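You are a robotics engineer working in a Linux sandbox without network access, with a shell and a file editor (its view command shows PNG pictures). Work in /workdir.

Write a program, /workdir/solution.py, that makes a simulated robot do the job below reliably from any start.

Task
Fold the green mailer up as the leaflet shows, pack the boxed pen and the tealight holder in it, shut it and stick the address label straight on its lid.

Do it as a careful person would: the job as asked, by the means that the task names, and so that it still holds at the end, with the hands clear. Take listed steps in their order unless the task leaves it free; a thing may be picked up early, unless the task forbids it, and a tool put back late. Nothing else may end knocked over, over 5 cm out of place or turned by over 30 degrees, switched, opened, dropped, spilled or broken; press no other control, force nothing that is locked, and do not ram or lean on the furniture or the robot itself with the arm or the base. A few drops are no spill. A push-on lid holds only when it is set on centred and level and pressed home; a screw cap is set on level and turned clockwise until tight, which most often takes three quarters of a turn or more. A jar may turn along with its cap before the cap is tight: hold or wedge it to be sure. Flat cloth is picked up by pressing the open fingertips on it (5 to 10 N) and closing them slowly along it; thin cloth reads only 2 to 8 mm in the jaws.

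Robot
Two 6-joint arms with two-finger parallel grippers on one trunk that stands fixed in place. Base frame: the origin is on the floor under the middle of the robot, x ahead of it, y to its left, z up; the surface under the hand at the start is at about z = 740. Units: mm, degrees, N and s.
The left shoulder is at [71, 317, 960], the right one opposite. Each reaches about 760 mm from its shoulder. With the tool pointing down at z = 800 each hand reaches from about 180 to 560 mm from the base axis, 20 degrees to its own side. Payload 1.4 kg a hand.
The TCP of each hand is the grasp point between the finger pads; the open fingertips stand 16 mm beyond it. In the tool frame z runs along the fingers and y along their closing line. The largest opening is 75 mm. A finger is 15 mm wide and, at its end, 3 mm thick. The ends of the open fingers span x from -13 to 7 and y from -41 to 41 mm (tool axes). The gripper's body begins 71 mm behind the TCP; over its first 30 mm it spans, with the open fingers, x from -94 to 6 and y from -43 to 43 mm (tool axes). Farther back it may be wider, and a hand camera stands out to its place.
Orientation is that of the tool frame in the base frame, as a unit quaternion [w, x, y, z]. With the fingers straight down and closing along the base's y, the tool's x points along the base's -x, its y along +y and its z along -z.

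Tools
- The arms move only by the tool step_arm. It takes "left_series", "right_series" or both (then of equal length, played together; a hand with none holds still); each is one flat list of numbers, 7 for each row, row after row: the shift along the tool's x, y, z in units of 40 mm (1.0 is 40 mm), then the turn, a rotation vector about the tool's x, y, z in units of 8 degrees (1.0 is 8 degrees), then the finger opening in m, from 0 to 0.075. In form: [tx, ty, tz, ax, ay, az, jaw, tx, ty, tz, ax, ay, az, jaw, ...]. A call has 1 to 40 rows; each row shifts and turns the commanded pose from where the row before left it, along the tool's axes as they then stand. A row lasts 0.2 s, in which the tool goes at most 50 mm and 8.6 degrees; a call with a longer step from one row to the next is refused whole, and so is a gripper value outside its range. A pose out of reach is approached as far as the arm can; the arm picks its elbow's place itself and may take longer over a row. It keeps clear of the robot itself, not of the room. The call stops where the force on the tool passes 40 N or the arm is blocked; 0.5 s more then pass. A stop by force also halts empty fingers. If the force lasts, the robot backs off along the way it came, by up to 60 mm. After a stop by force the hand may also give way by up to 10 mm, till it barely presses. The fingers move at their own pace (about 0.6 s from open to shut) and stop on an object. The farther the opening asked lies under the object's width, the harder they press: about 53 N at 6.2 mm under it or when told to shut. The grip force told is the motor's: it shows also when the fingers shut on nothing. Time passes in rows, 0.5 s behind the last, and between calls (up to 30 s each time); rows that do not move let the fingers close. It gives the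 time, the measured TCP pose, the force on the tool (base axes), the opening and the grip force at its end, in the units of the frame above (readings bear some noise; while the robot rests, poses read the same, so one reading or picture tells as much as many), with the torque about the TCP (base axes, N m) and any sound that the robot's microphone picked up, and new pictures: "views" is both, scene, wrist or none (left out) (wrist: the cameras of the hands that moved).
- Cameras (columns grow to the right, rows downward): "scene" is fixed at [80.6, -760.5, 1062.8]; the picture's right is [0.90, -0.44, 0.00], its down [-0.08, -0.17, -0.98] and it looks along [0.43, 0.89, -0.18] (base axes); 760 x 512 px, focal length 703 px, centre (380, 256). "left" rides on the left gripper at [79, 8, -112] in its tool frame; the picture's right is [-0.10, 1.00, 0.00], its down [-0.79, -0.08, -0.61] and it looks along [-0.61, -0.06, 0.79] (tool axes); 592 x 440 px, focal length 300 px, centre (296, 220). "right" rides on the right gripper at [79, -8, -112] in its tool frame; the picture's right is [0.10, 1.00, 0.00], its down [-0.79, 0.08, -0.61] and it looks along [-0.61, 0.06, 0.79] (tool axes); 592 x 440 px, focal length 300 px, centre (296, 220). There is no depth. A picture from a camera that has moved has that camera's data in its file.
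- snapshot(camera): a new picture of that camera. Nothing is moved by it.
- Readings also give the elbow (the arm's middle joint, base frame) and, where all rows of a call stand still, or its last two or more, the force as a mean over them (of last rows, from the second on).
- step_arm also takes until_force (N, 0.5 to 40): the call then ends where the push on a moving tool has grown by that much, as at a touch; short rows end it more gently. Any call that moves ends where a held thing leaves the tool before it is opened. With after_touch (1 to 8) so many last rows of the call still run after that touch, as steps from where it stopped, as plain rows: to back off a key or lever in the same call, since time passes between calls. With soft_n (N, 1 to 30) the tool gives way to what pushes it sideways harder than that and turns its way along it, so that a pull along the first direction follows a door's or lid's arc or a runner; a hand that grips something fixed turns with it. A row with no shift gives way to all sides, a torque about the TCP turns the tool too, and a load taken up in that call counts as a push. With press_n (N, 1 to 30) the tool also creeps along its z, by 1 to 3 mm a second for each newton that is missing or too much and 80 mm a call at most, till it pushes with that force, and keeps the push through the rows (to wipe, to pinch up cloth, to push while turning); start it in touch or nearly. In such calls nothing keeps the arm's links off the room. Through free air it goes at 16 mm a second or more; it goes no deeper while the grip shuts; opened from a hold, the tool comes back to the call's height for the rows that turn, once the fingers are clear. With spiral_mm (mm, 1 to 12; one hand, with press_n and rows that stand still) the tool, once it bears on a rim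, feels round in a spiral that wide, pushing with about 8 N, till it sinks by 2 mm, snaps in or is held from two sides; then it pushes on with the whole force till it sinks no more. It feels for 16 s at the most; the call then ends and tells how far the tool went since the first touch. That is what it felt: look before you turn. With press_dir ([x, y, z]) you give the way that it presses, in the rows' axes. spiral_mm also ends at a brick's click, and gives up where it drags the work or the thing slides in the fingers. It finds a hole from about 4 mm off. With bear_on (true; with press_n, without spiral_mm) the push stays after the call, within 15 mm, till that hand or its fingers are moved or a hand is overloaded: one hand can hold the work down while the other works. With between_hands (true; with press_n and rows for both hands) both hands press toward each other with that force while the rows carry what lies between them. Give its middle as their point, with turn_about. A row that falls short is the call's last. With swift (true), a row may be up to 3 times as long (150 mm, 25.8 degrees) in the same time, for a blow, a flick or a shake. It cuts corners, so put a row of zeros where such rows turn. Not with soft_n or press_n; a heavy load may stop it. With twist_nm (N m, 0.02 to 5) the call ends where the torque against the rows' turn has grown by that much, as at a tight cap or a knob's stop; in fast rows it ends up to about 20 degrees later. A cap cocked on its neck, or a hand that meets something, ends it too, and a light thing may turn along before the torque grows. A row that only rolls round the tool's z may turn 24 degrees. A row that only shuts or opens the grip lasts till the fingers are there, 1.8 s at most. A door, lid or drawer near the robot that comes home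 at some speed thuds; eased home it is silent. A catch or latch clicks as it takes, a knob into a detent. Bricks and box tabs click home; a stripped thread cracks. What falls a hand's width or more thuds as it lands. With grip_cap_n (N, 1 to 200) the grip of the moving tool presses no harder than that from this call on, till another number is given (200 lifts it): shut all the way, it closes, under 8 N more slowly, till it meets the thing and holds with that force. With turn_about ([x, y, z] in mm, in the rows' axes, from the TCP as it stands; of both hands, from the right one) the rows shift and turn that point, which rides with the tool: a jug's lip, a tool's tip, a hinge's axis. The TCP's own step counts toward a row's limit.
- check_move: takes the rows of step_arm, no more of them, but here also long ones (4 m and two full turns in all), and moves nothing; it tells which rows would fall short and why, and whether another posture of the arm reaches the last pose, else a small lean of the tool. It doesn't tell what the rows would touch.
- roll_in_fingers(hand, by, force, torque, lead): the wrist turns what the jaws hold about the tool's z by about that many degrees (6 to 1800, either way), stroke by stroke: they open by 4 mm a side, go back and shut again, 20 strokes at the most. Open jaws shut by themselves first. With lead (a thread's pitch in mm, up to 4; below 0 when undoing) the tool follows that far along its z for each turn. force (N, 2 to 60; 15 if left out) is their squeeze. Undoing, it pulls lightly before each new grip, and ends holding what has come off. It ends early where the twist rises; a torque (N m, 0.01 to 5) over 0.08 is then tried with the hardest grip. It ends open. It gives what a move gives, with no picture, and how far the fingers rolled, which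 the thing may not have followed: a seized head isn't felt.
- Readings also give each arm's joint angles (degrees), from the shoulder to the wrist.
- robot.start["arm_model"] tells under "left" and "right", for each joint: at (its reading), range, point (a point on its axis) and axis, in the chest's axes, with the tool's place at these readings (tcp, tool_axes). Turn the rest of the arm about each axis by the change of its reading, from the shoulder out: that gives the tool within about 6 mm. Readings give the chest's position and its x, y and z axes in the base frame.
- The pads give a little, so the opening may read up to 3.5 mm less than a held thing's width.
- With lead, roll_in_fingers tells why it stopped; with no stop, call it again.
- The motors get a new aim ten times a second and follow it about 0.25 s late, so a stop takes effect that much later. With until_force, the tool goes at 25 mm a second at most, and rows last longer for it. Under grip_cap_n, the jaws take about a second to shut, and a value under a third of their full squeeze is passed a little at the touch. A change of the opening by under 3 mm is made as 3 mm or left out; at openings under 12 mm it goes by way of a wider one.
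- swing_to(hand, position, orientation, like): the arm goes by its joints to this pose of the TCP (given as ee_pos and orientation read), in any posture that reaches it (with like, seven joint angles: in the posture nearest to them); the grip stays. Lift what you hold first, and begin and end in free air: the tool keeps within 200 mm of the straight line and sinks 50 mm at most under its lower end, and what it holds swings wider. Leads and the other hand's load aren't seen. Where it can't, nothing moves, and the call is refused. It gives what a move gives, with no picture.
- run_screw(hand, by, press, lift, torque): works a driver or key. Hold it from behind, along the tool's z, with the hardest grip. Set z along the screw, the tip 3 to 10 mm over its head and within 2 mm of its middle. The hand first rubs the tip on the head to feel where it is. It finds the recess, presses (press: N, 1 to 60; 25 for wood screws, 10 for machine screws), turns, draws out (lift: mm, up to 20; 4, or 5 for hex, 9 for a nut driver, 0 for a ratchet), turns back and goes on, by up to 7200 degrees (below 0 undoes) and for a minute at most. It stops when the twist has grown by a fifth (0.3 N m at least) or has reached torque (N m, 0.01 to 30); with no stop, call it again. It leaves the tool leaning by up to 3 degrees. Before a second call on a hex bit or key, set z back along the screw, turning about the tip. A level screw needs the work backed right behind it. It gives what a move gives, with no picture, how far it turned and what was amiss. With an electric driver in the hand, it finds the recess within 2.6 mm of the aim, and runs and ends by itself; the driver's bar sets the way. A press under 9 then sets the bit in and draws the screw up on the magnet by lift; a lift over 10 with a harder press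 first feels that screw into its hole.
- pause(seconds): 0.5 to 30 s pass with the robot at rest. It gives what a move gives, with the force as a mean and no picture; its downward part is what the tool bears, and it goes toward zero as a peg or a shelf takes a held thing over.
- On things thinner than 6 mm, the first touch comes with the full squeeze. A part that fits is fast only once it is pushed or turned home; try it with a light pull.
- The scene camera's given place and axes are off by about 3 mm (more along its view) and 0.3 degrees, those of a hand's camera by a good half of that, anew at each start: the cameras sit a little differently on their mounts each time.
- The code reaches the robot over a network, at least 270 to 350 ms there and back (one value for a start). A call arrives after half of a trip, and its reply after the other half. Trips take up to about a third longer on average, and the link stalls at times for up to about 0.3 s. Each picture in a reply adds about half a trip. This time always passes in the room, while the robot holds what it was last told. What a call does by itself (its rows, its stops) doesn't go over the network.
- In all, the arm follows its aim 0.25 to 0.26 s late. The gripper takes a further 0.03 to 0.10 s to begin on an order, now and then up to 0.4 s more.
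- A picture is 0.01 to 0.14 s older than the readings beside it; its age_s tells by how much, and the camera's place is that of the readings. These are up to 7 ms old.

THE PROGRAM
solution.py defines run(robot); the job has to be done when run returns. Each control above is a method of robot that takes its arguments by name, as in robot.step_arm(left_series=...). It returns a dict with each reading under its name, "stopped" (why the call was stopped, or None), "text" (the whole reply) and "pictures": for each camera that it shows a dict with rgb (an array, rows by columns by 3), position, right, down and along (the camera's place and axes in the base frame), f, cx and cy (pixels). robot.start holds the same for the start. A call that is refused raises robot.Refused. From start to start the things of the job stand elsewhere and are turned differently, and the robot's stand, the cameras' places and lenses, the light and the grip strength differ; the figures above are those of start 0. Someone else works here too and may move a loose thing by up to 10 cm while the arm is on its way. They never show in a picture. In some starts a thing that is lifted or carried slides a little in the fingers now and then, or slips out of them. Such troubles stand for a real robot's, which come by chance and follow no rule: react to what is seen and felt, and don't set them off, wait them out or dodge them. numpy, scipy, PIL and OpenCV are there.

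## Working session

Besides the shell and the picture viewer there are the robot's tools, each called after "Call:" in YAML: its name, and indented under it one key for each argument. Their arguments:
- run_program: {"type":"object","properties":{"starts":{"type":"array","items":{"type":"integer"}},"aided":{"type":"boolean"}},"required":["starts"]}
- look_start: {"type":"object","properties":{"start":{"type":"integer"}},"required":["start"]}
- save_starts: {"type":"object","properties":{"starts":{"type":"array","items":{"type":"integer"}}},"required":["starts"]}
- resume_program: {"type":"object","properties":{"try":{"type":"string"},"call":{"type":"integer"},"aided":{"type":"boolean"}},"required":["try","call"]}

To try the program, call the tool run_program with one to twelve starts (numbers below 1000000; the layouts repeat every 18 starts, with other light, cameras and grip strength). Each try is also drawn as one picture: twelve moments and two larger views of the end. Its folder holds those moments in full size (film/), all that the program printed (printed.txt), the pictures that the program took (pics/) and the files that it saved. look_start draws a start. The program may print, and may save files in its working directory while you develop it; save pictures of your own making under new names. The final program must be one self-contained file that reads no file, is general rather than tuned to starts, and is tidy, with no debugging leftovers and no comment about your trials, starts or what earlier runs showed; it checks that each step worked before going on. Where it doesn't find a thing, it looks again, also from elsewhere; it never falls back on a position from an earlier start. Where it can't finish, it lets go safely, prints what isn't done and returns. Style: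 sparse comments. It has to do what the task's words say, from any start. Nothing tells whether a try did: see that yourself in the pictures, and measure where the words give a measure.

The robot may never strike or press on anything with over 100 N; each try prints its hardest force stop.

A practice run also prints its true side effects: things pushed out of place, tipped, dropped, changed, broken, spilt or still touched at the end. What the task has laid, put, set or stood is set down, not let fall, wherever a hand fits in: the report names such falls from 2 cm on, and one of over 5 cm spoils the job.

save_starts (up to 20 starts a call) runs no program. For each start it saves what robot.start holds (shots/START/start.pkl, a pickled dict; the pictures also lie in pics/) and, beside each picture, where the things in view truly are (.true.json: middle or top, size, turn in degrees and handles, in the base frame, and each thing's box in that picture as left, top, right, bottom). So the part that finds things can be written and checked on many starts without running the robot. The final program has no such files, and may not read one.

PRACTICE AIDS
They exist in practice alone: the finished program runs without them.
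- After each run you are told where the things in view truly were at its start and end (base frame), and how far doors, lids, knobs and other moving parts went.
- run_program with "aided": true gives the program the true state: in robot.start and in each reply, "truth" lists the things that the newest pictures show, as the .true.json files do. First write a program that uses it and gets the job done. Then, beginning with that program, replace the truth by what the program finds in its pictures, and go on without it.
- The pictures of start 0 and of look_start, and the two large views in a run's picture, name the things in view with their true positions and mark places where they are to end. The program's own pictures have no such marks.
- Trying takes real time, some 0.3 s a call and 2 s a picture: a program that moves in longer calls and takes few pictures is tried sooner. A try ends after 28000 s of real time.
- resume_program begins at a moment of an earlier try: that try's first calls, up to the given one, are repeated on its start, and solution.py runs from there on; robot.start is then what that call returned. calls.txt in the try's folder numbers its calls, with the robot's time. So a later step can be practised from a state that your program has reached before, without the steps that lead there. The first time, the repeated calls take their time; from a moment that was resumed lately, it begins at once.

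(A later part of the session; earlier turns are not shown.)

```bash
cd /workdir && wc -l src/* exp/* && cat src/00_head.py src/10_kin.py src/20_card.py
```

```text
  103 src/00_head.py
  118 src/10_kin.py
   97 src/20_card.py
  271 src/30_sight.py
  240 src/40_rig.py
   58 src/45_fold.py
   38 src/50_job.py
   40 exp/base.py
   42 exp/collect.py
   83 exp/dev.py
   26 exp/e1.py
  261 exp/e2.py
   37 exp/e3.py
   12 exp/e4.py
   15 exp/e5.py
 1441 total
"""Folds the green mailer, packs the pen and the tealight holder, shuts it and labels it."""
import re

import cv2
import numpy as np
from scipy.optimize import least_squares
from scipy.sparse.csgraph import dijkstra
from scipy.spatial.distance import cdist
from scipy.spatial.transform import Rotation

DESK = 740.0
UP = np.array([0.0, 0.0, 1.0])


class Failed(Exception):
    pass


def vec(*a):
    return np.array(a, float)


def unit(v):
    return v / np.linalg.norm(v)


def wrap(a):
    return (a + 180.0) % 360.0 - 180.0


def cosd(a):
    return np.cos(np.radians(a))


def sind(a):
    return np.sin(np.radians(a))


def atan2d(y, x):
    return np.degrees(np.arctan2(y, x))


def rx(a):
    c, s = cosd(a), sind(a)
    return np.array([[1, 0, 0], [0, c, -s], [0, s, c]])


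def ry(a):
    c, s = cosd(a), sind(a)
    return np.array([[c, 0, s], [0, 1, 0], [-s, 0, c]])


def rz(a):
    c, s = cosd(a), sind(a)
    return np.array([[c, -s, 0], [s, c, 0], [0, 0, 1]])


def rot(v):
    return cv2.Rodrigues(np.radians(np.asarray(v, float)))[0]


def rotvec(R):
    w = vec(R[2, 1] - R[1, 2], R[0, 2] - R[2, 0], R[1, 0] - R[0, 1]) / 2
    s, c = np.linalg.norm(w), (np.trace(R) - 1) / 2
    if c < -0.9:
        return np.degrees(Rotation.from_matrix(R).as_rotvec())
    return w * atan2d(s, c) / max(s, 1e-12)


def pose(p=(0, 0, 0), R=np.eye(3)):
    T = np.eye(4)
    T[:3, :3], T[:3, 3] = R, p
    return T


def inv(T):
    return pose(-T[:3, :3].T @ T[:3, 3], T[:3, :3].T)


def apply(T, P):
    return np.asarray(P, float) @ T[:3, :3].T + T[:3, 3]


def shifted(T, d):
    return pose(T[:3, 3] + d, T[:3, :3])


def blend(A, B, s):
    turn = rot(s * rotvec(A[:3, :3].T @ B[:3, :3]))
    return pose(A[:3, 3] + s * (B[:3, 3] - A[:3, 3]), A[:3, :3] @ turn)


def apart(A, B):
    return np.linalg.norm(A[:3, 3] - B[:3, 3]), np.linalg.norm(rotvec(A[:3, :3].T @ B[:3, :3]))


def turn_about(point, turn):
    R = rot(turn)
    return pose(point - R @ np.asarray(point, float), R)


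def grid(*axes):
    return np.stack(np.meshgrid(*axes, indexing='ij'), -1).reshape(-1, len(axes)).astype(float)
# ---------------------------------------------------------------- arm geometry

DOWN = np.diag([-1.0, 1.0, -1.0])
SIDE = {'left': 1, 'right': -1}
SHOULDER_Z = 960.0
UPPER, FORE, FORE_BEND = 264.0, np.hypot(245.0, 60.0), atan2d(60.0, 245.0)
WRIST_TO_TCP = vec(44.0, 0.0, 166.3)
LIMITS = np.array([[-140, 140], [-88, 118], [14, 175], [-88, 88], [-88, 88], [-118, 118]], float)


def arm_base(side):
    return vec(60.0, 300.0 * SIDE[side], SHOULDER_Z)


def chain(side, q):
    """Tool pose, and a point and the axis of each joint."""
    R0 = rz(q[0])
    p0 = arm_base(side)
    p1 = p0 + R0 @ vec(20, 0, 0)
    p2 = p1 + R0 @ ry(q[1]) @ vec(0, 0, UPPER)
    p3 = p2 + R0 @ ry(q[1] + q[2] - 90) @ vec(245, 0, 60)
    R3 = R0 @ ry(q[1] + q[2] + q[3] - 180)
    p4 = p3 + R3 @ vec(0, 0, -74)
    R4 = R3 @ rx(q[4])
    R = R4 @ rz(q[5]) @ DOWN
    axes = np.array([UP, R0[:, 1], R0[:, 1], R0[:, 1], R3[:, 0], R4[:, 2]])
    return pose(p4 + R @ WRIST_TO_TCP, R), np.array([p0, p1, p2, p3, p4, p4]), axes


def solve_arm(side, T):
    """Joint angles for tool poses, and the least margin (degrees or half millimetres) to any limit."""
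    x, y, z = np.moveaxis(T[..., :3, 3] - T[..., :3, :3] @ WRIST_TO_TCP - arm_base(side), -1, 0)
    yaw, M = atan2d(y, x), np.moveaxis(T[..., :3, :3] @ DOWN, (-2, -1), (0, 1))
    ahead, beside = cosd(yaw) * M[0] + sind(yaw) * M[1], cosd(yaw) * M[1] - sind(yaw) * M[0]
    pitch, spin = atan2d(ahead[2], M[2, 2]), atan2d(beside[0], beside[1])
    roll = -np.degrees(np.arcsin(np.clip(beside[2], -1, 1)))
    r, h = np.hypot(x, y) - 20 + 74 * sind(pitch), z + 74 * cosd(pitch)
    d = np.hypot(r, h)
    bend = np.degrees(np.arccos(np.clip((d * d - UPPER ** 2 - FORE ** 2) / (2 * UPPER * FORE), -1, 1)))
    shoulder = atan2d(r, h) - atan2d(FORE * sind(bend), UPPER + FORE * cosd(bend))
    elbow = bend + FORE_BEND
    q = np.stack([yaw, shoulder, elbow, pitch + 180 - shoulder - elbow, roll, spin], -1)
    slack = np.minimum(q - LIMITS[:, 0], LIMITS[:, 1] - q)
    slack[..., 2] = np.minimum(LIMITS[2, 1] - elbow, (UPPER + FORE - d) / 2)
    return q, slack.min(-1)


# Errors of the readings: joint offsets, give under gravity, tool offset, base offset.
ERROR_SPREAD = vec(2, 2, 2, 3, 2, 2, .001, .1, .15, .5, .6, .1, 4, 4, 4, .5, .5, .5, 9, 9, 6, .7, .7, .7)


def true_pose(side, q, error):
    T, points, axes = chain(side, q)
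    masses = ((1, (points[1] + points[2]) / 2, 1.3), (2, (points[2] + points[3]) / 2, 1.0),
              (3, (points[3] + points[4]) / 2, 0.45), (4, points[4], 0.4), (5, apply(T, (-40, 0, -90)), 0.7))
    torque = np.zeros(6)
    for last, centre, mass in masses:
        lever = centre - points[:last + 1]
        torque[:last + 1] += (axes[:last + 1, 1] * lever[:, 0] - axes[:last + 1, 0] * lever[:, 1]) * mass * 0.00981
    base = pose(arm_base(side))
    mount = base @ pose(error[18:21], rot(error[21:24])) @ inv(base)
    return mount @ chain(side, q + error[:6] + error[6:12] * torque)[0] @ pose(error[12:15], rot(error[15:18]))


def joints_for(side, T, error):
    """The joint readings at which the tool is truly at T, and their margin."""
    aim = T
    for _ in range(3):
        aim = aim @ inv(true_pose(side, solve_arm(side, aim)[0], error)) @ T
    return solve_arm(side, aim)


def read_pose(reply, side):
    w, x, y, z = reply[side + '_orientation']
    return pose(reply[side + '_ee_pos'], Rotation.from_quat([x, y, z, w]).as_matrix())


# ---------------------------------------------------------------- shape of a hand

TIP = vec(0.0, 0.0, 16.5)
# Cuts through a finger: z, its two ends in x, its thickness.
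FINGER = np.array([[16, -6, 6, 3], [0, -19, 6, 5], [-13, -31, 6, 7.5], [-35, -55, 6, 17], [-52, -88, 6, 23],
                   [-68, -94, 6, 23]], float)


def finger_points(jaw, sign):
    points = []
    for z in np.arange(16, -70, -7.0):
        back, front, thick = (np.interp(-z, -FINGER[:, 0], FINGER[:, k]) for k in (1, 2, 3))
        for x in np.linspace(back, front, 2 + int((front - back) / 14)):
            points += [(x, sign * jaw / 2, z), (x, sign * (jaw / 2 + thick), z)]
    return np.array(points)


def rod(a, b, radius):
    count = 2 + int(np.linalg.norm(np.subtract(a, b)) / max(radius, 10) * 1.2)
    return np.c_[np.linspace(a, b, count), np.full(count, radius)]


def hand_parts(side, jaw):
    """Fingers, body, wrist, boom and camera as rows of balls (x, y, z, radius) in the tool frame."""
    fingers = [finger_points(jaw, sign) for sign in (1, -1)]
    body = grid(np.linspace(-86, -4, 6), np.linspace(-38, 38, 6), [-80])
    body = np.vstack([body, grid([-72, -16], [-34, 34], [-102])])
    camera = (85, 8 * SIDE[side], -120)
    return [np.c_[f, np.zeros(len(f))] for f in fingers] + [
        np.c_[body, np.full(len(body), 11.0)], rod((-44, 0, -112), (-44, 0, -175), 33),
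        rod((-15, 2 * SIDE[side], -128), camera, 7), rod(camera, camera, 17)]


def arm_parts(side, q, T, jaw):
    """The same in the base frame, then the wrist's motors and the links."""
    plain, points, axes = chain(side, q)
    ahead = rz(q[0]) @ ry(q[1] + q[2] - 90)
    wrist, bend, near, far = apply(T @ inv(plain), [points[4], points[3], points[4] + 50 * axes[4], points[4] + 72 * axes[4]])
    parts = [np.c_[apply(T, p[:, :3]), p[:, 3]] for p in hand_parts(side, jaw)]
    return parts + [rod(near, far, 36), rod(near, bend, 30), rod(wrist, bend, 38),
                    rod(bend, points[2] + ahead @ vec(40, 0, 60), 36), rod(points[2], points[1], 46)]
# ---------------------------------------------------------------- the blank
# Mailer frame: u to the right, v to the lid, z up from the desk, origin in the middle of the base.

CARD = 2.6
OUT = {'right': 1, 'left': -1}
OTHER = {'right': 'left', 'left': 'right'}
HALF_U, HALF_V, HEIGHT = 98.3, 59.0, 69.0
EAR_U, WING_U, LID = 94.8, 87.0, 114.5


class Panel:
    """A convex piece of card; the outline's last side is the crease to its parent."""

    def __init__(self, name, parent, outline, cut):
        self.name, self.parent = name, parent
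        self.corners = np.c_[np.array(outline, float), np.full(len(outline), CARD / 2)]
        self.middle = self.corners.mean(0)
        sides = np.roll(self.corners, -1, 0) - self.corners
        normals = np.cross(sides, UP) / np.linalg.norm(sides, axis=1)[:, None]
        self.normals = normals * np.sign(((self.corners - self.middle) * normals).sum(1))[:, None]
        self.offsets = (self.normals * self.corners).sum(1)
        self.pivot, self.axis = self.corners[0], np.cross(UP, self.normals[-1])
        rim = []
        for k, side in enumerate(sides):
            length = np.linalg.norm(side)
            count = max(1, int(length / 5))
            rim += [np.r_[self.corners[k] + side * t, self.normals[k], cut[k] == 'c']
                    for t in (np.arange(count) + 0.5) / count if length > 8 and cut[k] != '-']
        self.rim = np.array(rim)

    def outside(self, P):
        return (P @ self.normals.T - self.offsets).max(-1)


def make_panels():
    def both(half):
        return half + [(-u, v) for u, v in half[::-1]]

    # Sides are c: cut, f: fold, -: of no use to the eye.
    panels = [Panel('base', None, both([(HALF_U, -HALF_V), (HALF_U, HALF_V)]), 'ffff'),
              Panel('front', 'base', both([(EAR_U, -HALF_V), (EAR_U, -128.3), (12, -128.3)]), 'fc-cff'),
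              Panel('back', 'base', both([(EAR_U, HALF_V), (EAR_U, 128)]), 'ffff'),
              Panel('lid', 'back', both([(WING_U, 128), (WING_U, 242.5)]), 'ffff'),
              Panel('tuck', 'lid', both([(82, 242.5), (82, 286), (79.4, 296), (72, 303.2), (62, 305.8)]), 'cccccccccf')]
    ear = [(EAR_U, 64), (149.7, 64), (149.7, 111), (124.6, 124.7), (EAR_U, 126)]
    wing = [(WING_U, 130), (92, 131), (110, 138), (131, 157), (146.5, 180), (146.5, 216), (WING_U, 236.7)]
    for side, s in OUT.items():
        def strip(near, near_v, far, far_v):
            return [(s * near, -near_v), (s * far, -far_v), (s * far, far_v), (s * near, near_v)]

        panels += [Panel(side + ' front ear', 'front', [(s * u, -v) for u, v in ear], 'ccccf'),
                   Panel(side + ' back ear', 'back', [(s * u, v) for u, v in ear], 'ccccf'),
                   Panel(side + ' outer', 'base', strip(HALF_U, 60.6, 167.4, 60.6), 'cfcf'),
                   Panel(side + ' top', side + ' outer', strip(167.4, 56.6, 174, 56.6), '-f-f'),
                   Panel(side + ' inner', side + ' top', strip(174, 56.4, 241.3, 53.4), 'cccf'),
                   Panel(side + ' wing', 'lid', [(s * u, v) for u, v in wing], '-cccccf')]
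    return panels


PANELS = make_panels()
INDEX = {p.name: k for k, p in enumerate(PANELS)}
FOLDS = [p.name for p in PANELS[1:]]
CARRIES = np.eye(len(PANELS))
for _k, _panel in enumerate(PANELS[1:], 1):
    CARRIES[_k] += CARRIES[INDEX[_panel.parent]]


def mailer_frame(place):
    return pose((place[0], place[1], DESK), rz(place[2]))


def panel_frames(M, angles):
    frames = [M]
    for panel, angle in zip(PANELS[1:], angles):
        frames.append(frames[INDEX[panel.parent]] @ turn_about(panel.pivot, panel.axis * angle))
    return frames


def card_distance(frames, balls):
    """Distance of each ball from each panel."""
    rows = []
    for panel, T in zip(PANELS, frames):
        P = apply(inv(T), balls[:, :3])
        rows.append(np.hypot(np.maximum(panel.outside(P), 0), P[:, 2] - CARD / 2) - CARD / 2 - balls[:, 3])
    return np.array(rows)


def card_hit(frames, eye, P):
    """For rays from the eye through the points P: how far along (1 is at P) they first meet card."""
    first = np.full(len(P), np.inf)
    for panel, T in zip(PANELS, frames):
        e, Q = apply(inv(T), eye), apply(inv(T), P)
        face = CARD if e[2] > CARD / 2 else 0.0
        t = (face - e[2]) / np.where(np.abs(Q[:, 2] - e[2]) < 1e-6, 1e-6, Q[:, 2] - e[2])
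        hit = (t > 0) & (panel.outside(e + (Q - e) * t[:, None]) < 0)
        first[hit] = np.minimum(first[hit], t[hit])
    return first
```

```bash
cd /workdir && cat src/30_sight.py src/40_rig.py
```

```text
# ---------------------------------------------------------------- pictures


class View:
    """A picture with the pose T of its camera."""

    def __init__(self, name, picture):
        self.name, self.f = name, picture['f']
        self.centre = vec(picture['cx'], picture['cy']) - 0.5
        axes = np.c_[picture['right'], picture['down'], picture['along']]
        self.given = self.T = pose(picture['position'], Rotation.from_matrix(axes).as_matrix())
        self.rgb = cv2.GaussianBlur(picture['rgb'].astype(np.float32), (0, 0), 0.7)
        r, g, b = cv2.split(self.rgb)
        self.excess = g - r
        self.green, self.yellow = (g - r) / (g + r + 20), (g - b) / (g + b + 20)
        self.clear = np.ones(g.shape, np.float32)

    def pixel(self, P, T=None):
        Q = apply(inv(self.T if T is None else T), P)
        return np.where(Q[..., 2:] > 15, Q[..., :2] / np.maximum(Q[..., 2:], 1) * self.f + self.centre, -1e4)

    def ray(self, px):
        px = (np.asarray(px, float) - self.centre) / self.f
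        return np.concatenate([px, np.ones(px.shape[:-1] + (1,))], -1) @ self.T[:3, :3].T

    def onto(self, px, z):
        ray, eye = self.ray(px), self.T[:3, 3]
        return eye + ray * (z - eye[2]) / np.minimum(ray[..., 2:], -1e-3)

    def hide(self, parts):
        """Marks where the robot is in the way."""
        for part in parts:
            Q = apply(inv(self.T), part[:, :3])
            ahead = Q[:, 2] > part[:, 3] + 12
            if ahead.sum() < 2:
                continue
            ring = np.array([(cosd(a), sind(a)) for a in range(0, 360, 45)])
            spread = (part[ahead, 3] + 2.5)[:, None, None] * ring
            px = (Q[ahead, None, :2] + spread) / Q[ahead, None, 2:] * self.f + self.centre
            cv2.fillConvexPoly(self.clear, cv2.convexHull(np.int32(np.clip(px.reshape(-1, 2), -5000, 5000))), 0.0)


def sample(image, px, blank=0.0):
    flat = np.float32(px).reshape(-1, 2)
    rows = np.zeros((-(-len(flat) // 1024) * 1024 or 1024, 2), np.float32)
    rows[:len(flat)] = flat
    out = cv2.remap(image, rows.reshape(-1, 1024, 2), None, cv2.INTER_LINEAR, borderValue=(blank,) * 3)
    return out.reshape((-1,) + image.shape[2:])[:len(flat)].reshape(np.shape(px)[:-1] + image.shape[2:])


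def across(view, P, along, T=None):
    """Where edge points show, and the picture's unit normal to the edge there."""
    px = view.pixel(P, T)
    t = view.pixel(P + along, T) - px
    return px, np.c_[t[:, 1], -t[:, 0]] / np.maximum(np.linalg.norm(t, axis=1), 1e-9)[:, None]


def nearest_peak(response, offsets, valid):
    """In each row, the place of the strong valid peak that lies nearest to the middle."""
    left, mid, right = response[:, :-2], response[:, 1:-1], response[:, 2:]
    peak = valid[:, 1:-1] & (mid >= left) & (mid > right)
    peak &= mid > 0.5 * np.where(peak, mid, 0).max(1, keepdims=True)
    k = np.where(peak, np.abs(offsets[1:-1]), np.inf).argmin(1)
    rows = np.arange(len(k))
    a, b, c = left[rows, k], mid[rows, k], right[rows, k]
    shift = np.clip(0.5 * (a - c) / np.minimum(a - 2 * b + c, -1e-6), -1, 1)
    return offsets[1:-1][k] + shift * (offsets[1] - offsets[0]), peak.any(1)


FINGER_OUTLINE = np.array([(-29.1, 0.8, -12.6), (-19.1, 0.1, -0.7), (-6.9, 0, 12.4), (-4.2, -0.1, 14.1),
                           (4.9, 0.2, 15.1), (6.2, 2.4, 14.2), (5.9, 7.5, -12.2), (6.3, 22.2, -48.1)])


def camera_mount(view, mount, jaw):
    """The camera's pose in the tool frame, from the outline of the open fingers."""
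    P, along = [], []
    for sign in (1, -1):
        line = (FINGER_OUTLINE + vec(0, jaw / 2, 0)) * vec(1, sign, 1)
        for a, b in zip(line[:-1], line[1:]):
            count = int(max(3, np.linalg.norm(b - a) / 2.5))
            P += [a + (b - a) * t for t in (np.arange(count) + 0.5) / count]
            along += [unit(b - a) * sign] * count
    P, along, light, x = np.array(P), np.array(along), view.rgb.mean(-1), np.zeros(6)

    def placed(x):
        return mount @ pose(x[:3], rot(x[3:]))

    for reach in (10, 4, 2, 2):
        px, n = across(view, P, along, placed(x))
        t = np.arange(-reach - 1.5, reach + 1.6, 0.5)
        profile = sample(light, px[:, None] + t[:, None] * n[:, None])
        rise = profile[:, 4:] - profile[:, :-4]
        shift, ok = nearest_peak(rise, t[2:-2], rise > 12)
        seen = px + shift[:, None] * n
        x = least_squares(lambda x: np.r_[2 * ((view.pixel(P, placed(x)) - seen) * n).sum(1)[ok], x[:3] / 1.5,
                                          x[3:] / 0.2], x, loss='soft_l1').x
    return placed(x), np.mean(ok & (np.abs(shift) < 0.6))


# ---------------------------------------------------------------- tracking the mailer

RIM = np.vstack([np.c_[p.rim, np.full(len(p.rim), k)] for k, p in enumerate(PANELS)])
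RIM_PANEL = RIM[:, 7].astype(int)
ERRORS = {'left': slice(0, 24), 'right': slice(24, 48), 'scene': slice(48, 54)}
PLACE, ANGLES = slice(54, 57), slice(57, 73)


class Outline:
    """The edges of the card that a view should show: steps from green to anything else, and cut edges on green."""

    def __init__(self, view, frames):
        F, eye = np.array(frames)[RIM_PANEL], view.T[:3, 3]
        P = np.einsum('nij,nj->ni', F[:, :3, :3], RIM[:, :3]) + F[:, :3, 3]
        out, face = np.einsum('nij,nj->ni', F[:, :3, :3], RIM[:, 3:6]), F[:, :3, 2]
        face = face * np.sign(((eye - P) * face).sum(1))[:, None]
        keep = sample(view.clear, view.pixel(P)) > 0.99
        P, out, face, cut, panel = P[keep], out[keep], face[keep], RIM[keep, 6] > 0, RIM_PANEL[keep]
        edge, along = P + face * CARD / 2, np.cross(out, face)
        px, n = across(view, edge, along)
        n *= np.sign(((view.pixel(edge + out) - px) * n).sum(1))[:, None]
        width = ((view.pixel(edge - face * CARD) - px) * n).sum(1)
        far = np.linalg.norm(edge - eye, axis=1)
        seen = (1 - card_hit(frames, eye, edge)) * far < 2

        def green_at(offset):
            return np.isfinite(card_hit(frames, eye, eye + view.ray(px + offset[:, None] * n)))

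        inner, outer = green_at(np.full(len(px), -3.0)), green_at(np.maximum(width, 0) + 3)
        step = seen & inner & ~outer & ~green_at(np.full(len(px), 1.5))
        line = seen & inner & outer & cut & (width > 1.0)
        keep = step | line
        self.P, self.n, self.line = np.where(line[:, None], P, edge)[keep], n[keep], line[keep]
        self.width, self.panel, self.scale = width[keep], panel[keep], view.f / far[keep]
        self.view, self.frames, self.px = view, frames, view.pixel(self.P)

    def slopes(self):
        """How far the edges move in the picture with the camera's pose, the mailer's place and the folds."""
        T, rad = self.view.T, np.pi / 180
        Q = apply(inv(T), self.P)
        g = np.c_[self.n, -(self.n * Q[:, :2]).sum(1) / Q[:, 2]] * self.view.f / Q[:, 2:]
        w = g @ T[:3, :3].T
        columns = [-g, np.cross(g, Q) * rad, w[:, :2], np.cross(self.P - self.frames[0][:3, 3], w)[:, 2:] * rad]
        for k in range(1, len(PANELS)):
            F = self.frames[k]
            turn = np.cross(self.P - apply(F, PANELS[k].pivot), w) @ (F[:3, :3] @ PANELS[k].axis)
            columns.append((turn * CARRIES[self.panel, k] * rad)[:, None])
        return np.hstack(columns)

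    def measure(self, reach):
        """How many pixels from its place each edge is seen, and whether it is seen."""
        view, most = self.view, np.ceil(np.max(reach, initial=2))
        t = np.arange(-most - 4.5, most + 4.6, 0.5)
        px = self.px[:, None] + t[:, None] * self.n[:, None]
        green, excess, clear = (sample(image, px) for image in (view.green, view.excess, view.clear))

        def at(profile, steps):
            return profile[:, 8 + steps:len(t) - 8 + steps]

        near = (np.abs(t[8:-8]) <= np.reshape(reach, (-1, 1))) & (at(clear, -6) > 0.99) & (at(clear, 6) > 0.99)
        fall = at(excess, -2) - at(excess, 2)
        step = nearest_peak(fall, t[8:-8], near & (at(green, -6) > 0.08) & (at(green, 5) < 0.04) & (fall > 5))
        wide = (self.width > 4)[:, None]
        rims = np.where(wide, np.minimum(at(excess, -8), at(excess, 8)), np.minimum(at(excess, -6), at(excess, 6)))
        dip = rims - (at(excess, -1) + at(excess, 1)) / 2
        line = nearest_peak(dip, t[8:-8], near & (rims > 9) & (dip > 0.45 * rims))
        return np.where(self.line, line[0], step[0]), np.where(self.line, line[1], step[1])


class Tracker:
    """Kalman filter over the errors of both arms and of the scene camera, the mailer's place and its folds."""

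    def __init__(self):
        self.x = np.zeros(73)
        self.P = np.diag(np.r_[ERROR_SPREAD, ERROR_SPREAD, 3, 3, 6, 0.3, 0.3, 0.3, 100, 100, 30, np.full(16, 0.3)] ** 2)
        self.mount = {}

    @property
    def place(self):
        return self.x[PLACE]

    @property
    def M(self):
        return mailer_frame(self.place)

    def error(self, side):
        return self.x[ERRORS[side]]

    def angle(self, name):
        return self.x[ANGLES][FOLDS.index(name)]

    def doubt(self, name):
        return np.sqrt(np.diag(self.P)[ANGLES][FOLDS.index(name)])

    def frames(self):
        return panel_frames(self.M, self.x[ANGLES])

    def expect(self, name, angle, doubt):
        k = ANGLES.start + FOLDS.index(name)
        self.P[k, :] = self.P[:, k] = 0
        self.x[k], self.P[k, k] = angle, doubt ** 2

    def loosen(self, shift, turn):
        self.P[PLACE, PLACE] += np.diag(vec(shift, shift, turn) ** 2)

    def camera(self, view, x=None):
        e = (self.x if x is None else x)[ERRORS[view.name]]
        if view.name == 'scene':
            return view.given @ pose(e[:3], rot(e[3:]))
        return true_pose(view.name, view.joints, e) @ self.mount[view.name]

    def fit(self, view, reaches=(30, 18, 10, 6, 3, 2, 2)):
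        """Takes in a picture if enough of the card's edges are found in it; gives the share found of each panel."""
        start = self.camera(view)
        H = np.zeros((25, 73))
        H[6:, 54:] = np.eye(19)
        for k in range(73)[ERRORS[view.name]]:
            D = inv(start) @ self.camera(view, self.x + 0.01 * np.eye(73)[k])
            H[:6, k] = np.r_[D[:3, 3], rotvec(D[:3, :3])] / 0.01
        wobble = 0.2 if view.name == 'scene' else 1.0
        S = H @ self.P @ H.T + np.diag(np.r_[np.full(3, 0.5 * wobble), np.full(3, 0.12 * wobble), np.full(19, 0.02)] ** 2)
        prior, y = np.linalg.inv(S), np.zeros(25)
        for most in reaches:
            view.T = start @ pose(y[:3], rot(y[3:6]))
            edges = Outline(view, panel_frames(mailer_frame(self.place + y[6:9]), self.x[ANGLES] + y[9:]))
            J = edges.slopes()
            miss, found = edges.measure(np.clip(3 * np.sqrt((J @ S * J).sum(1)), 2, most))
            step, noise = np.zeros(25), 0.5 + edges.scale * np.where(edges.line, 1.5, 1.0)
            for _ in range(4):
                weight = found / (1 + ((miss - J @ step) / (0.3 + most / 3)) ** 2) / noise ** 2
                A = prior + (J.T * weight) @ J
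                step = np.linalg.solve(A, J.T @ (weight * miss) - prior @ y)
            y += step
        view.T = start @ pose(y[:3], rot(y[3:6]))
        view.edges, view.good = edges, found & (np.abs(miss - J @ step) < 0.8 + 0.6 * edges.scale)
        view.share, view.surprise = view.good.sum() / (len(found) + 10), y @ prior @ y
        if view.share < 0.4:
            view.T = start
            return False
        gain = self.P @ H.T @ prior
        self.x += gain @ y
        self.P -= gain @ (S - np.linalg.inv(A)) @ gain.T
        self.P = (self.P + self.P.T) / 2
        return True

    def search(self, views, shift, turn):
        """Looks for the mailer, folded as it is believed to be, far round its last place."""
        frames = panel_frames(np.eye(4), self.x[ANGLES])
        F = np.array(frames)[RIM_PANEL]
        inner, outer = (np.einsum('nij,nj->ni', F[:, :3, :3], RIM[:, :3] + d * RIM[:, 3:6]) + F[:, :3, 3] for d in (-9, 12))
        place, tests = self.place.copy(), []
        for view in views:
            view.T = self.camera(view)
            card, wood = (view.green > 0.08) & (view.yellow > 0.03), (view.green < -0.05) & (view.yellow > 0.09)
            free = np.isinf(card_hit(frames, apply(inv(self.M), view.T[:3, 3]), outer))
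            tests.append((view, cv2.GaussianBlur((np.float32(card) - 0.7 * wood) * view.clear, (0, 0), 1.5),
                          np.vstack([inner[::5], outer[free][::3]]),
                          np.r_[np.ones(len(inner[::5])), -np.ones(len(outer[free][::3]))]))
        for reach, step, swing, notch in ((shift, 12, turn, 5), (12, 3, 6, 1.5)):
            offsets = np.c_[grid(*[np.arange(-reach, reach + 1, step)] * 2)]
            offsets, best = np.c_[offsets, np.zeros(len(offsets))], (-np.inf, place)
            for yaw in np.arange(-swing, swing + 0.1, notch):
                M = mailer_frame(place + vec(0, 0, yaw))
                score = sum(sample(image, view.pixel(apply(M, P) + offsets[:, None])) @ sign
                            for view, image, P, sign in tests)
                if score.max() > best[0]:
                    best = score.max(), place + offsets[score.argmax()] + vec(0, 0, yaw)
            place = best[1]
        self.P[PLACE, :] = self.P[:, PLACE] = 0
        self.x[PLACE] = place
        self.loosen(10, 3)
        return best[0]
# ---------------------------------------------------------------- moving the arms

LAG = vec(0.15, 0.34, 0.25, 0.22, 0.2, 0.2)
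STIFFNESS = vec(80, 80, 80, 30, 25, 25)
PLINTH = vec(-90, -520, 780), vec(172, 520, 872)


def tip_at(point, R, tip=TIP):
    return pose(np.asarray(point, float) - R @ tip, R)


class Arm:
    def __init__(self, side, reply):
        self.side, self.jaw = side, 75.0
        self.reset(reply)

    def reset(self, reply):
        self.command = read_pose(reply, self.side)
        self.joints = solve_arm(self.side, self.command)[0]
        self.lean, self.trim, self.push, self.rests = np.zeros(6), np.zeros(6), np.zeros(3), 0.2

    def rested(self, reply):
        """Where the free hand comes to rest tells what pose the robot is really aiming at."""
        self.rests += 1
        expected, found = chain(self.side, self.joints + self.trim)[0], read_pose(reply, self.side)
        nearer = blend(expected, found, max(0.15, 1 / self.rests, 1 - 3 / (apart(expected, found)[0] + 0.1)))
        self.command = nearer @ inv(expected) @ self.command

    def lead_in(self, steps):
        joints, jaw, push = steps[0]
        return [(self.joints + s * (joints - self.joints), jaw, s * push) for s in (0.25, 0.5, 0.75)] + steps

    def row(self, joints, jaw, push):
        """Rows that take the joints there, allowing for their friction and for a push on something."""
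        self.lean = np.clip(self.lean + (joints - self.joints) / 0.15, -1, 1)
        self.trim *= np.exp(-np.abs(joints - self.joints) / 10)
        self.joints, self.jaw, self.push = joints, jaw, push
        T, points, axes = chain(self.side, joints)
        torque = np.cross(axes, apply(T, TIP) - points) @ push / 1000
        goal = chain(self.side, joints + self.lean * LAG + self.trim + np.degrees(torque / STIFFNESS))[0]
        step, self.command = inv(self.command) @ goal, goal
        return list(step[:3, 3] / 40) + list(rotvec(step[:3, :3]) / 8) + [np.clip(jaw, 0, 75) / 1000]


class Rig:
    """The robot, moved by true poses."""

    def __init__(self, robot):
        self.robot, self.reply = robot, robot.start
        self.arms = {side: Arm(side, self.reply) for side in SIDE}
        self.track, self.holder = Tracker(), None
        self.blocks = [(pose((PLINTH[0] + PLINTH[1]) / 2), (PLINTH[1] - PLINTH[0]) / 2)]

    def read_joints(self, side):
        return solve_arm(side, read_pose(self.reply, side))[0]

    def tool(self, side):
        return true_pose(side, self.read_joints(side), self.track.error(side))

    def aim(self, side):
        return true_pose(side, self.arms[side].joints, self.track.error(side))

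    def gap(self, side):
        return self.reply[side + '_finger_gap']

    def parts(self, side):
        return arm_parts(side, self.read_joints(side), self.tool(side), self.gap(side))

    def views(self):
        views = [View(name, picture) for name, picture in self.reply.get('pictures', {}).items()]
        for view in views:
            if view.name != 'scene':
                view.joints = self.read_joints(view.name)
                self.track.mount.setdefault(view.name, inv(read_pose(self.reply, view.name)) @ view.given)
            view.T = self.track.camera(view)
            for side in SIDE:
                view.hide(self.parts(side)[:3] if side == view.name else self.parts(side))
        return views

    def play(self, steps, watch=False, **options):
        """Plays lists of (joints, jaw, push), one for each arm that moves; tells whether all of it ran."""
        count, views = max(len(s) for s in steps.values()), options.pop('views', None)
        steps = {side: s + s[-1:] * (count - len(s)) for side, s in steps.items()}
        if self.holder and self.holder not in steps:
            arm = self.arms[self.holder]
            steps[self.holder] = [(arm.joints, arm.jaw, np.r_[-0.6 * push[:2], arm.push[2]])
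                                  for _, _, push in steps[OTHER[self.holder]]]
        while count:
            series = {side + '_series': [float(n) for step in s[:40] for n in self.arms[side].row(*step)]
                      for side, s in steps.items()}
            if views and count <= 40:
                series['views'] = views
            self.reply = self.robot.step_arm(**series, **options)
            if self.reply['stopped'] or 'short' in self.reply['text']:
                for side in steps:
                    self.arms[side].reset(self.reply)
                slip = re.search(r'row (\d+).*held thing left', self.reply['text'])
                if watch or not slip:
                    return False
                steps = {side: self.arms[side].lead_in(s[int(slip[1]) - 1:]) for side, s in steps.items()}
            else:
                steps = {side: s[40:] for side, s in steps.items()}
            count = max(len(s) for s in steps.values())
        return True

    def line(self, side, poses, jaw=None, push=None, speed=12.0, turn=5.0, tip=TIP):
        """Steps along straight lines through true poses, each with its jaw opening and its push."""
        arm, error, offset = self.arms[side], self.track.error(side), pose(tip)
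        jaws = np.broadcast_to(arm.jaw if jaw is None else jaw, len(poses))
        pushes = np.broadcast_to(arm.push if push is None else push, (len(poses), 3))
        last, steps = (self.aim(side) @ offset, arm.jaw, arm.push), []
        for goal in zip([T @ offset for T in poses], jaws, pushes):
            distance, angle = apart(last[0], goal[0])
            count = int(np.ceil(max(distance / speed, angle / turn, abs(goal[1] - last[1]) / 15,
                                    np.linalg.norm(goal[2] - last[2]) / 5, 1)))
            for s in np.arange(1, count + 1) / count:
                joints, margin = joints_for(side, blend(last[0], goal[0], s) @ inv(offset), error)
                if margin < 0.5:
                    raise Failed(f'the {side} arm does not reach there')
                steps.append((joints, last[1] + s * (goal[1] - last[1]), last[2] + s * (goal[2] - last[2])))
            last = goal
        return steps

    def move(self, side, poses, jaw=None, push=None, speed=12.0, turn=5.0, tip=TIP, **options):
        return self.play({side: self.line(side, poses, jaw, push, speed, turn, tip)}, **options)

    def settle(self, side, within=1.0):
        """Takes up what friction has left between the aim and the free hand."""
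        arm = self.arms[side]
        for _ in range(3):
            if np.linalg.norm(apply(self.tool(side), TIP) - apply(self.aim(side), TIP)) < within:
                return
            arm.trim += np.clip(arm.joints - self.read_joints(side), -1.5, 1.5) * 0.8
            self.play({side: [(arm.joints, arm.jaw, arm.push)]})

    def room(self, side, joints, jaw, frames, others):
        """The least distance of an arm in this posture from everything known."""
        balls = np.vstack(arm_parts(side, joints, true_pose(side, joints, self.track.error(side)), jaw)[:-1])
        P, radius = balls[:, :3], balls[:, 3]
        least = min((P[:, 2] - radius).min() - DESK, card_distance(frames, balls).min(),
                    (cdist(P, others[:, :3]) - radius[:, None] - others[:, 3]).min() - 8)
        for T, half in self.blocks:
            beyond = np.maximum(np.abs(apply(inv(T), P)) - half, 0)
            least = min(least, (np.linalg.norm(beyond, axis=1) - radius).min())
        return least

    def route(self, side, goal, jaw):
        """Postures that take an arm to the goal through free air."""
        error, frames, others = self.track.error(side), self.track.frames(), np.vstack(self.parts(OTHER[side]))
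        first, (last, margin) = self.arms[side].joints, joints_for(side, goal, error)
        if margin < 0.5:
            raise Failed(f'the {side} arm does not reach there')
        ends = [self.room(side, q, w, frames, others) for q, w in ((first, self.arms[side].jaw), (last, jaw))]
        spots = [apply(chain(side, q)[0], TIP) for q in (first, last)]

        def spare(a, b):
            distance, angle = apart(chain(side, a)[0], chain(side, b)[0])
            least = 0.0
            for q in np.linspace(a, b, 3 + int(max(distance / 22, angle / 9)))[1:-1]:
                here = apply(chain(side, q)[0], TIP)
                need = min(15.0, *(room - 2 + 0.1 * np.linalg.norm(here - spot) for room, spot in zip(ends, spots)))
                least = min(least, self.room(side, q, jaw, frames, others) - need)
                if least < -25:
                    break
            return least

        def retreats(T):
            away = arm_base(side) - T[:3, 3]
            poses = [shifted(T, UP * 60), T @ pose((0, 0, -70)), shifted(T, UP * 130), T @ pose((0, 0, -140)),
                     shifted(T, vec(0, SIDE[side] * 90, 90)), shifted(T, unit(away) * 90 + UP * 70)]
            return [q for q, margin in (joints_for(side, P, error) for P in poses) if margin > 1]

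        nodes = [first, last, solve_arm(side, PARK[side])[0]] + retreats(self.aim(side)) + retreats(goal)
        weights, known = vec(6, 5, 4, 2, 2, 1), {}
        cost = np.array([[20 + np.linalg.norm((a - b) * weights) for b in nodes] for a in nodes])
        while True:
            before, path = dijkstra(cost, indices=0, return_predecessors=True)[1], [1]
            while path[0] != 0:
                path.insert(0, before[path[0]])
            fresh = [leg for leg in zip(path[:-1], path[1:]) if leg not in known]
            if not fresh:
                return [nodes[k] for k in path]
            for i, k in fresh:
                known[i, k] = known[k, i] = spare(nodes[i], nodes[k])
                cost[i, k] = cost[k, i] = cost[i, k] + (known[i, k] < 0) * (3000 - 500 * known[i, k])

    def way(self, side, goal, jaw=None, pace=1.0):
        jaw = self.arms[side].jaw if jaw is None else jaw
        postures, steps = self.route(side, goal, jaw), []
        for a, b in zip(postures[:-1], postures[1:]):
            poses = [chain(side, q)[0] for q in np.linspace(a, b, 9)]
            distance, angle = 8 * np.max([apart(A, B) for A, B in zip(poses[:-1], poses[1:])], axis=0)
            count = int(np.ceil(max(distance / 40, angle / 7, 0.01) / pace))
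            steps += [(q, jaw, np.zeros(3)) for q in np.linspace(a, b, count + 1)[1:]]
        return steps

    def travel(self, side, goal, jaw=None, pace=1.0, **options):
        steps = self.way(side, goal, jaw, pace)
        if not self.play({side: steps + steps[-1:]}, **options):
            raise Failed(f'the {side} arm was stopped on its way')
        self.arms[side].rested(self.reply)

    def park(self, *sides):
        for side in sides:
            self.travel(side, PARK[side])


PARK = {side: pose((300, 340 * SIDE[side], 950), rz(-20 * SIDE[side]) @ ry(-10) @ DOWN) for side in SIDE}


class Hand:
    """A hand led in the mailer's frame as the right one would be; the left one does the mirror image."""

    def __init__(self, rig, side, M=None):
        self.rig, self.side, self.M = rig, side, rig.track.M if M is None else M
        self.flip, self.tip = vec(OUT[side], 1, 1), TIP

    def finger(self, x, y):
        self.tip = TIP + vec(x, y * OUT[self.side], 0)
        return self

    def put(self, point, R):
        return self.M @ tip_at(self.flip * point, self.flip[:, None] * R * vec(1, OUT[self.side], 1), self.tip)

    def at(self, point, camera, out=0.0, back=0.0):
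        """The tip at a point; the camera sticks out toward an angle, and the tool leans outward and back."""
        return self.put(point, rot((-back, out, 0)) @ rz(camera) @ rx(180))

    def force(self, push):
        return None if push is None else (self.flip * np.asarray(push, float)) @ self.M[:3, :3].T

    def travel(self, T, jaw=None, **options):
        self.rig.travel(self.side, T, jaw, **options)

    def steps(self, poses, jaw=None, push=None, speed=12.0, turn=5.0):
        return self.rig.line(self.side, poses, jaw, self.force(push), speed, turn, self.tip)

    def move(self, poses, jaw=None, push=None, speed=12.0, turn=5.0, **options):
        if not self.rig.play({self.side: self.steps(poses, jaw, push, speed, turn)}, **options):
            raise Failed(f'the {self.side} arm was stopped')
```

```bash
cd /workdir && cat src/45_fold.py src/50_job.py exp/dev.py exp/e5.py build.py
```

```text
# ---------------------------------------------------------------- bending a crease

SPRING = 0.06
GIVE = 0.5


def set_after(angle):
    """Where a crease comes to rest after it was bent so far."""
    return max(0.0, 0.6 * (angle - 15))


def bend_for(rest):
    return 15 + rest / 0.6


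class Crease:
    """Places round the crease of a panel, in a hand's frame."""

    def __init__(self, hand, name, **folds):
        track, panel = hand.rig.track, PANELS[INDEX[name]]
        angles = [folds.get(fold, track.angle(fold)) for fold in FOLDS]
        F = panel_frames(np.eye(4), angles)[INDEX[panel.parent]]
        self.origin = hand.flip * apply(F, (panel.corners[0] + panel.corners[-1]) / 2)
        self.flat, self.up = hand.flip * (F[:3, :3] @ -panel.normals[-1]), hand.flip * F[:3, 2]
        self.along = np.cross(self.flat, self.up)
        self.along *= np.sign(self.along[np.abs(self.along).argmax()])
        self.length, self.rest = np.linalg.norm(panel.corners[0] - panel.corners[-1]), max(0.0, track.angle(name))

    def radial(self, a):
        return cosd(a) * self.flat + sind(a) * self.up

    def normal(self, a):
        return self.radial(a + 90)

    def point(self, a, radius, along=0.0, behind=0.0):
        return self.origin + radius * self.radial(a) + along * self.along - behind * self.normal(a)

    def force(self, a, radius):
        return SPRING * self.length * max(0.0, a - max(self.rest, set_after(a))) / radius


def sweep(hand, stroke, angles, chunk=2, extra=0.0, most=8.0, report=None):
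    """Plays stroke(angle) = (pose, jaw, push, way) and adds to the push along the way till the tip keeps up."""
    rig = hand.rig
    for first in range(0, len(angles), chunk):
        poses, jaws, pushes, ways = zip(*[stroke(a) for a in angles[first:first + chunk]])
        hand.move(poses, jaws, [push + extra * way for push, way in zip(pushes, ways)], speed=8)
        lag = (apply(rig.aim(hand.side), hand.tip) - apply(rig.tool(hand.side), hand.tip)) @ hand.force(ways[-1])
        if report:
            report(angles[first:first + chunk][-1], pushes[-1] @ ways[-1] + extra, lag)
        extra = np.clip(extra + 0.25 * lag, -most, most)
    return extra


def ramp(x, table):
    """The row for x in a table whose first column rises."""
    table = np.array(table, float)
    return [np.interp(x, table[:, 0], column) for column in table.T[1:]]
# ---------------------------------------------------------------- finding the way round

SURVEY = ((0, 0, 0), (-25, 20, -85), (-20, -25, 85), (10, 25, 50), (-40, 0, 0), (5, -30, -50), (-30, 0, 60), (-30, 0, -60))


def look(rig, *cameras):
    """Takes pictures and brings the mailer's place and folds up to date."""
    views = []
    for camera in cameras:
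        rig.reply = {**rig.reply, **rig.robot.snapshot(camera=camera)}
        views += rig.views()
    return [view for view in views if rig.track.fit(view)]


def find_blank(rig):
    """Finds the flat blank, and learns from it where hands and cameras truly are."""
    track, views = rig.track, rig.views()
    track.x[PLACE] = 390, 0, -80
    track.search([view for view in views if view.name == 'scene'], 240, 100)
    for view in views:
        track.fit(view)
    rig.park('right', 'left')
    for side in SIDE:
        taken, others = 0, np.vstack(rig.parts(OTHER[side]))
        for pitch, roll, spin in SURVEY:
            spot = apply(track.M, (-30 * SIDE[side], 20, 0))
            way = spot - arm_base(side)
            R = rz(atan2d(way[1], way[0])) @ ry(pitch) @ rx(roll) @ rz(spin) @ DOWN
            T = tip_at(spot - 115 * R[:, 2], R)
            joints, margin = joints_for(side, T, track.error(side))
            if taken == 6 or margin < 4 or rig.room(side, joints, 75, track.frames(), others) < 30:
                continue
            rig.travel(side, T, views='wrist')
            view = rig.views()[0]
            if not taken:
                track.mount[side], _ = camera_mount(view, track.mount[side], rig.gap(side))
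            taken += track.fit(view)
        rig.park(side)
import pickle,os,time,traceback
np.set_printoptions(precision=1,suppress=True,linewidth=220)
SHORT={'front wall':'front','back wall':'back','right outer wall':'right outer','left outer wall':'left outer','right wall top':'right top','left wall top':'left top','right inner wall':'right inner','left inner wall':'left inner','tuck flap':'tuck','left lid wing':'left wing','right lid wing':'right wing'}
ABBR=lambda n:n if ' ' not in n else ''.join(w[0] for w in n.split()).capitalize()
class Spy:
    def __init__(s,robot): s._r=robot;s.start=robot.start;s.n=0;s.ang={};s.things={};s.note(robot.start);s.log=[]
    def note(s,r):
        s.last=r
        for t in r.get('truth',[]):
            s.things[t['name']]=t
            if t['name'].startswith('green mailer ') and 'now' in t: s.ang[SHORT.get(t['name'][13:],t['name'][13:])]=t['now']
    def __getattr__(s,name):
        f=getattr(s._r,name)
        if name=='Refused': return f
        def call(**k):
            r=f(**k);s.n+=1;s.note(r)
            extra=[l for l in r['text'].split('\n') if not any(w in l for w in ('_ee_pos','_orientation','_wrist_','_finger_gap','_grasp_force','_joint angles','_elbow','mean force','chest','joints allow','picture')) and not l.startswith('t:') and l.strip()]
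            if r.get('stopped'): print('   !',s.n,r['stopped'][:60 if 'held' in r['stopped'] else 130],*([] if 'held thing' in r['stopped'] else ['FL',r['left_wrist_force'],'FR',r['right_wrist_force']]),*[l for l in extra if 'stopped' not in l])
            elif extra and extra!=['taken']: print('   !',s.n,*extra)
            return r
        return call
def key(r): return '/workdir/tmp/state/%s_%s_%s.pkl'%(r['t'],r['left_ee_pos'],r['right_ee_pos'])
def nearest(r):
    import glob
    F=glob.glob('/workdir/tmp/state/*.pkl');me=np.r_[r['t']*5,r['left_ee_pos'],r['right_ee_pos']]
    def d(f):
        a,b,c=os.path.basename(f)[:-4].split('_');return np.linalg.norm(np.r_[float(a)*5,eval(b),eval(c)]-me)
    f=min(F,key=d);print('resume',os.path.basename(f)[:8],'off %.1f'%d(f));return f
def say(rig,tag,side=None,tip=TIP):
    s=rig.robot;m=s.things.get('green mailer');Mi=inv(rig.track.M);o=[]
    for h in ([side] if side else []):
        o+=['err',ints(apply(Mi@rig.tool(h),tip)-apply(Mi@rig.aim(h),tip)),'F',ints(Mi[:3,:3]@rig.reply[h+'_wrist_force']),'gap %.0f'%rig.gap(h)]
    if m: o+=['dM',ints(true_place(rig)-rig.track.place),*(['tilt',m['tilt']] if m['tilt'] else [])]
    print(s.n,tag,*o,changed(s))
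def changed(s):
    old=s.__dict__.setdefault('shown',{});o=' '.join('%s=%d'%(ABBR(k),v) for k,v in s.ang.items() if abs(v-old.get(k,0))>=1.5)
    old.update({k:v for k,v in s.ang.items() if abs(v-old.get(k,0))>=1.5});return o
def ints(v): return ','.join('%d'%round(x) for x in v)
def true_place(rig):
    m=rig.robot.things['green mailer'];return vec(*m['centre'][:2],m['yaw'])+getattr(rig,'gauge',0)
def cheat(rig):
    rig.track.x[PLACE]=true_place(rig)
    for k,v in rig.robot.ang.items(): rig.track.expect(k,v,2)
def est(rig):
    print('    est-true',rig.track.place-true_place(rig),' '.join('%s=%.0f/%d(%.0f)'%(ABBR(k),rig.track.angle(k),v,rig.track.doubt(k)) for k,v in rig.robot.ang.items() if abs(rig.track.angle(k)-v)>=2.5))
_fit=Tracker.fit
def fit_logged(self,view,*a,**k):
    rec=dict(x=self.x.copy(),P=self.P.copy(),mount=dict(self.mount),n=SPY.n,name=view.name,ang=dict(SPY.ang),m=SPY.things.get('green mailer'),reply={k:v for k,v in SPY.last.items() if k!='truth'},gauge=getattr(RIG,'gauge',0))
    ok=_fit(self,view,*a,**k)
    pickle.dump(rec,open('fits.pkl','ab'))
    if not ok or view.surprise>40 or view.share<.55: print('   fit',SPY.n,view.name,ok,'share %.2f of %d surprise %.0f'%(view.share,len(view.good),view.surprise))
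    return ok
Tracker.fit=fit_logged
def stages(robot,steps,stop=None):
    global SPY,RIG
    spy=SPY=Spy(robot);rig=RIG=Rig(spy);done=[]
    if robot.start['t']>0:
        d=pickle.load(open(nearest(robot.start),'rb'));done=d['done'];rig.__dict__.update(d['rig']);spy.n=d['n'];spy.ang={**d['ang'],**spy.ang};spy.things={**d['things'],**spy.things}
        rig.track=Tracker();rig.track.__dict__.update(d['track'])
        for h in SIDE: a=Arm(h,robot.start);a.__dict__.update(d['arms'][h]);rig.arms[h]=a
    def save(name):
        done.append(name)
        pickle.dump(dict(done=done,rig={k:v for k,v in rig.__dict__.items() if k not in('robot','reply','track','arms')},track=rig.track.__dict__,arms={h:a.__dict__ for h,a in rig.arms.items()},n=spy.n,ang=spy.ang,things=spy.things),open(key(rig.reply),'wb'))
        print('== %s done: call %d t %.0f'%(name,spy.n,rig.reply['t']))
    try:
        for name,f in steps:
            if name in done: continue
            f(rig)
            if name=='find' and 'green mailer' in spy.things: rig.gauge=rig.track.place-true_place(rig);rig.gauge[2]=0;print('gauge',rig.gauge)
            save(name)
            if name==stop: break
    except Exception as e: print('ERROR',repr(e),*['%s:%d'%(x.name,x.lineno) for x in traceback.extract_tb(e.__traceback__)][1:])
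def snap(rig,*c):
    for x in c: rig.reply={**rig.reply,**rig.robot.snapshot(camera=x)}

def tell(h,tag): say(h.rig,tag,h.side,h.tip)
def clear(rig,side,tag=''):
    """least distances of the arm as it stands from each panel (true angles)"""
    ang=[rig.robot.ang.get(n,0) for n in FOLDS];F=panel_frames(mailer_frame(true_place(rig)),ang)
    o=[]
    for name,p in zip(('f+','f-','body','wrist','boom','cam'),rig.parts(side)):
        d=card_distance(F,p).min(1);o+=['%s:%s=%.0f'%(name,ABBR(PANELS[k].name),d[k]) for k in np.argsort(d)[:3] if d[k]<4]
    print('     near',tag,*o)
def slant(az,el,cam):
    z=vec(sind(az)*cosd(el),cosd(az)*cosd(el),-sind(el));x=cam*vec(cosd(az),-sind(az),0)
    return np.c_[x,np.cross(z,x),z]
def lab(rig):
    t=rig.robot.things['address label'];print('    label',t['centre'],t['yaw'],t['tilt'],t['size'],t.get('foot_top_z'))
def pick_label(rig,az=75,el=50,cam=1):
    t=rig.robot.things['address label'];M=pose(vec(*t['centre'])+np.r_[rig.gauge[:2],0],rz(t['yaw']));R=slant(az,el,cam);w=Hand(rig,'right',M)
    way=vec(sind(az),cosd(az),0);p=vec(-18,-33,0);at=lambda d,z:w.put(p+d*way+z*UP,R)
    w.travel(at(-30,45),jaw=36);step(w,[at(-25,0)],'beside');rig.settle('right');step(w,[at(0,0)],'in',speed=5,views='both');lab(rig)
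    step(w,[at(0,0)]*2,'half',jaw=15,views='both');lab(rig)
    jaws(rig,0,'right',views='both');lab(rig)
    step(w,[at(0,12)],'up12',speed=4,views='both');lab(rig)
    step(w,[at(0,35)],'up35',speed=5,views='both');lab(rig)
    step(w,[at(0,90)],'up90',speed=8,views='both');lab(rig)
STEPS+=[('pick_label',pick_label)]
import sys,glob
parts=sorted(glob.glob('/workdir/src/*.py'))+sys.argv[1:]
open('/workdir/solution.py','w').write('\n\n'.join(open(p).read().rstrip('\n')+'\n' for p in parts))
import py_compile;py_compile.compile('/workdir/solution.py',cfile='/tmp/x.pyc',doraise=True)
```

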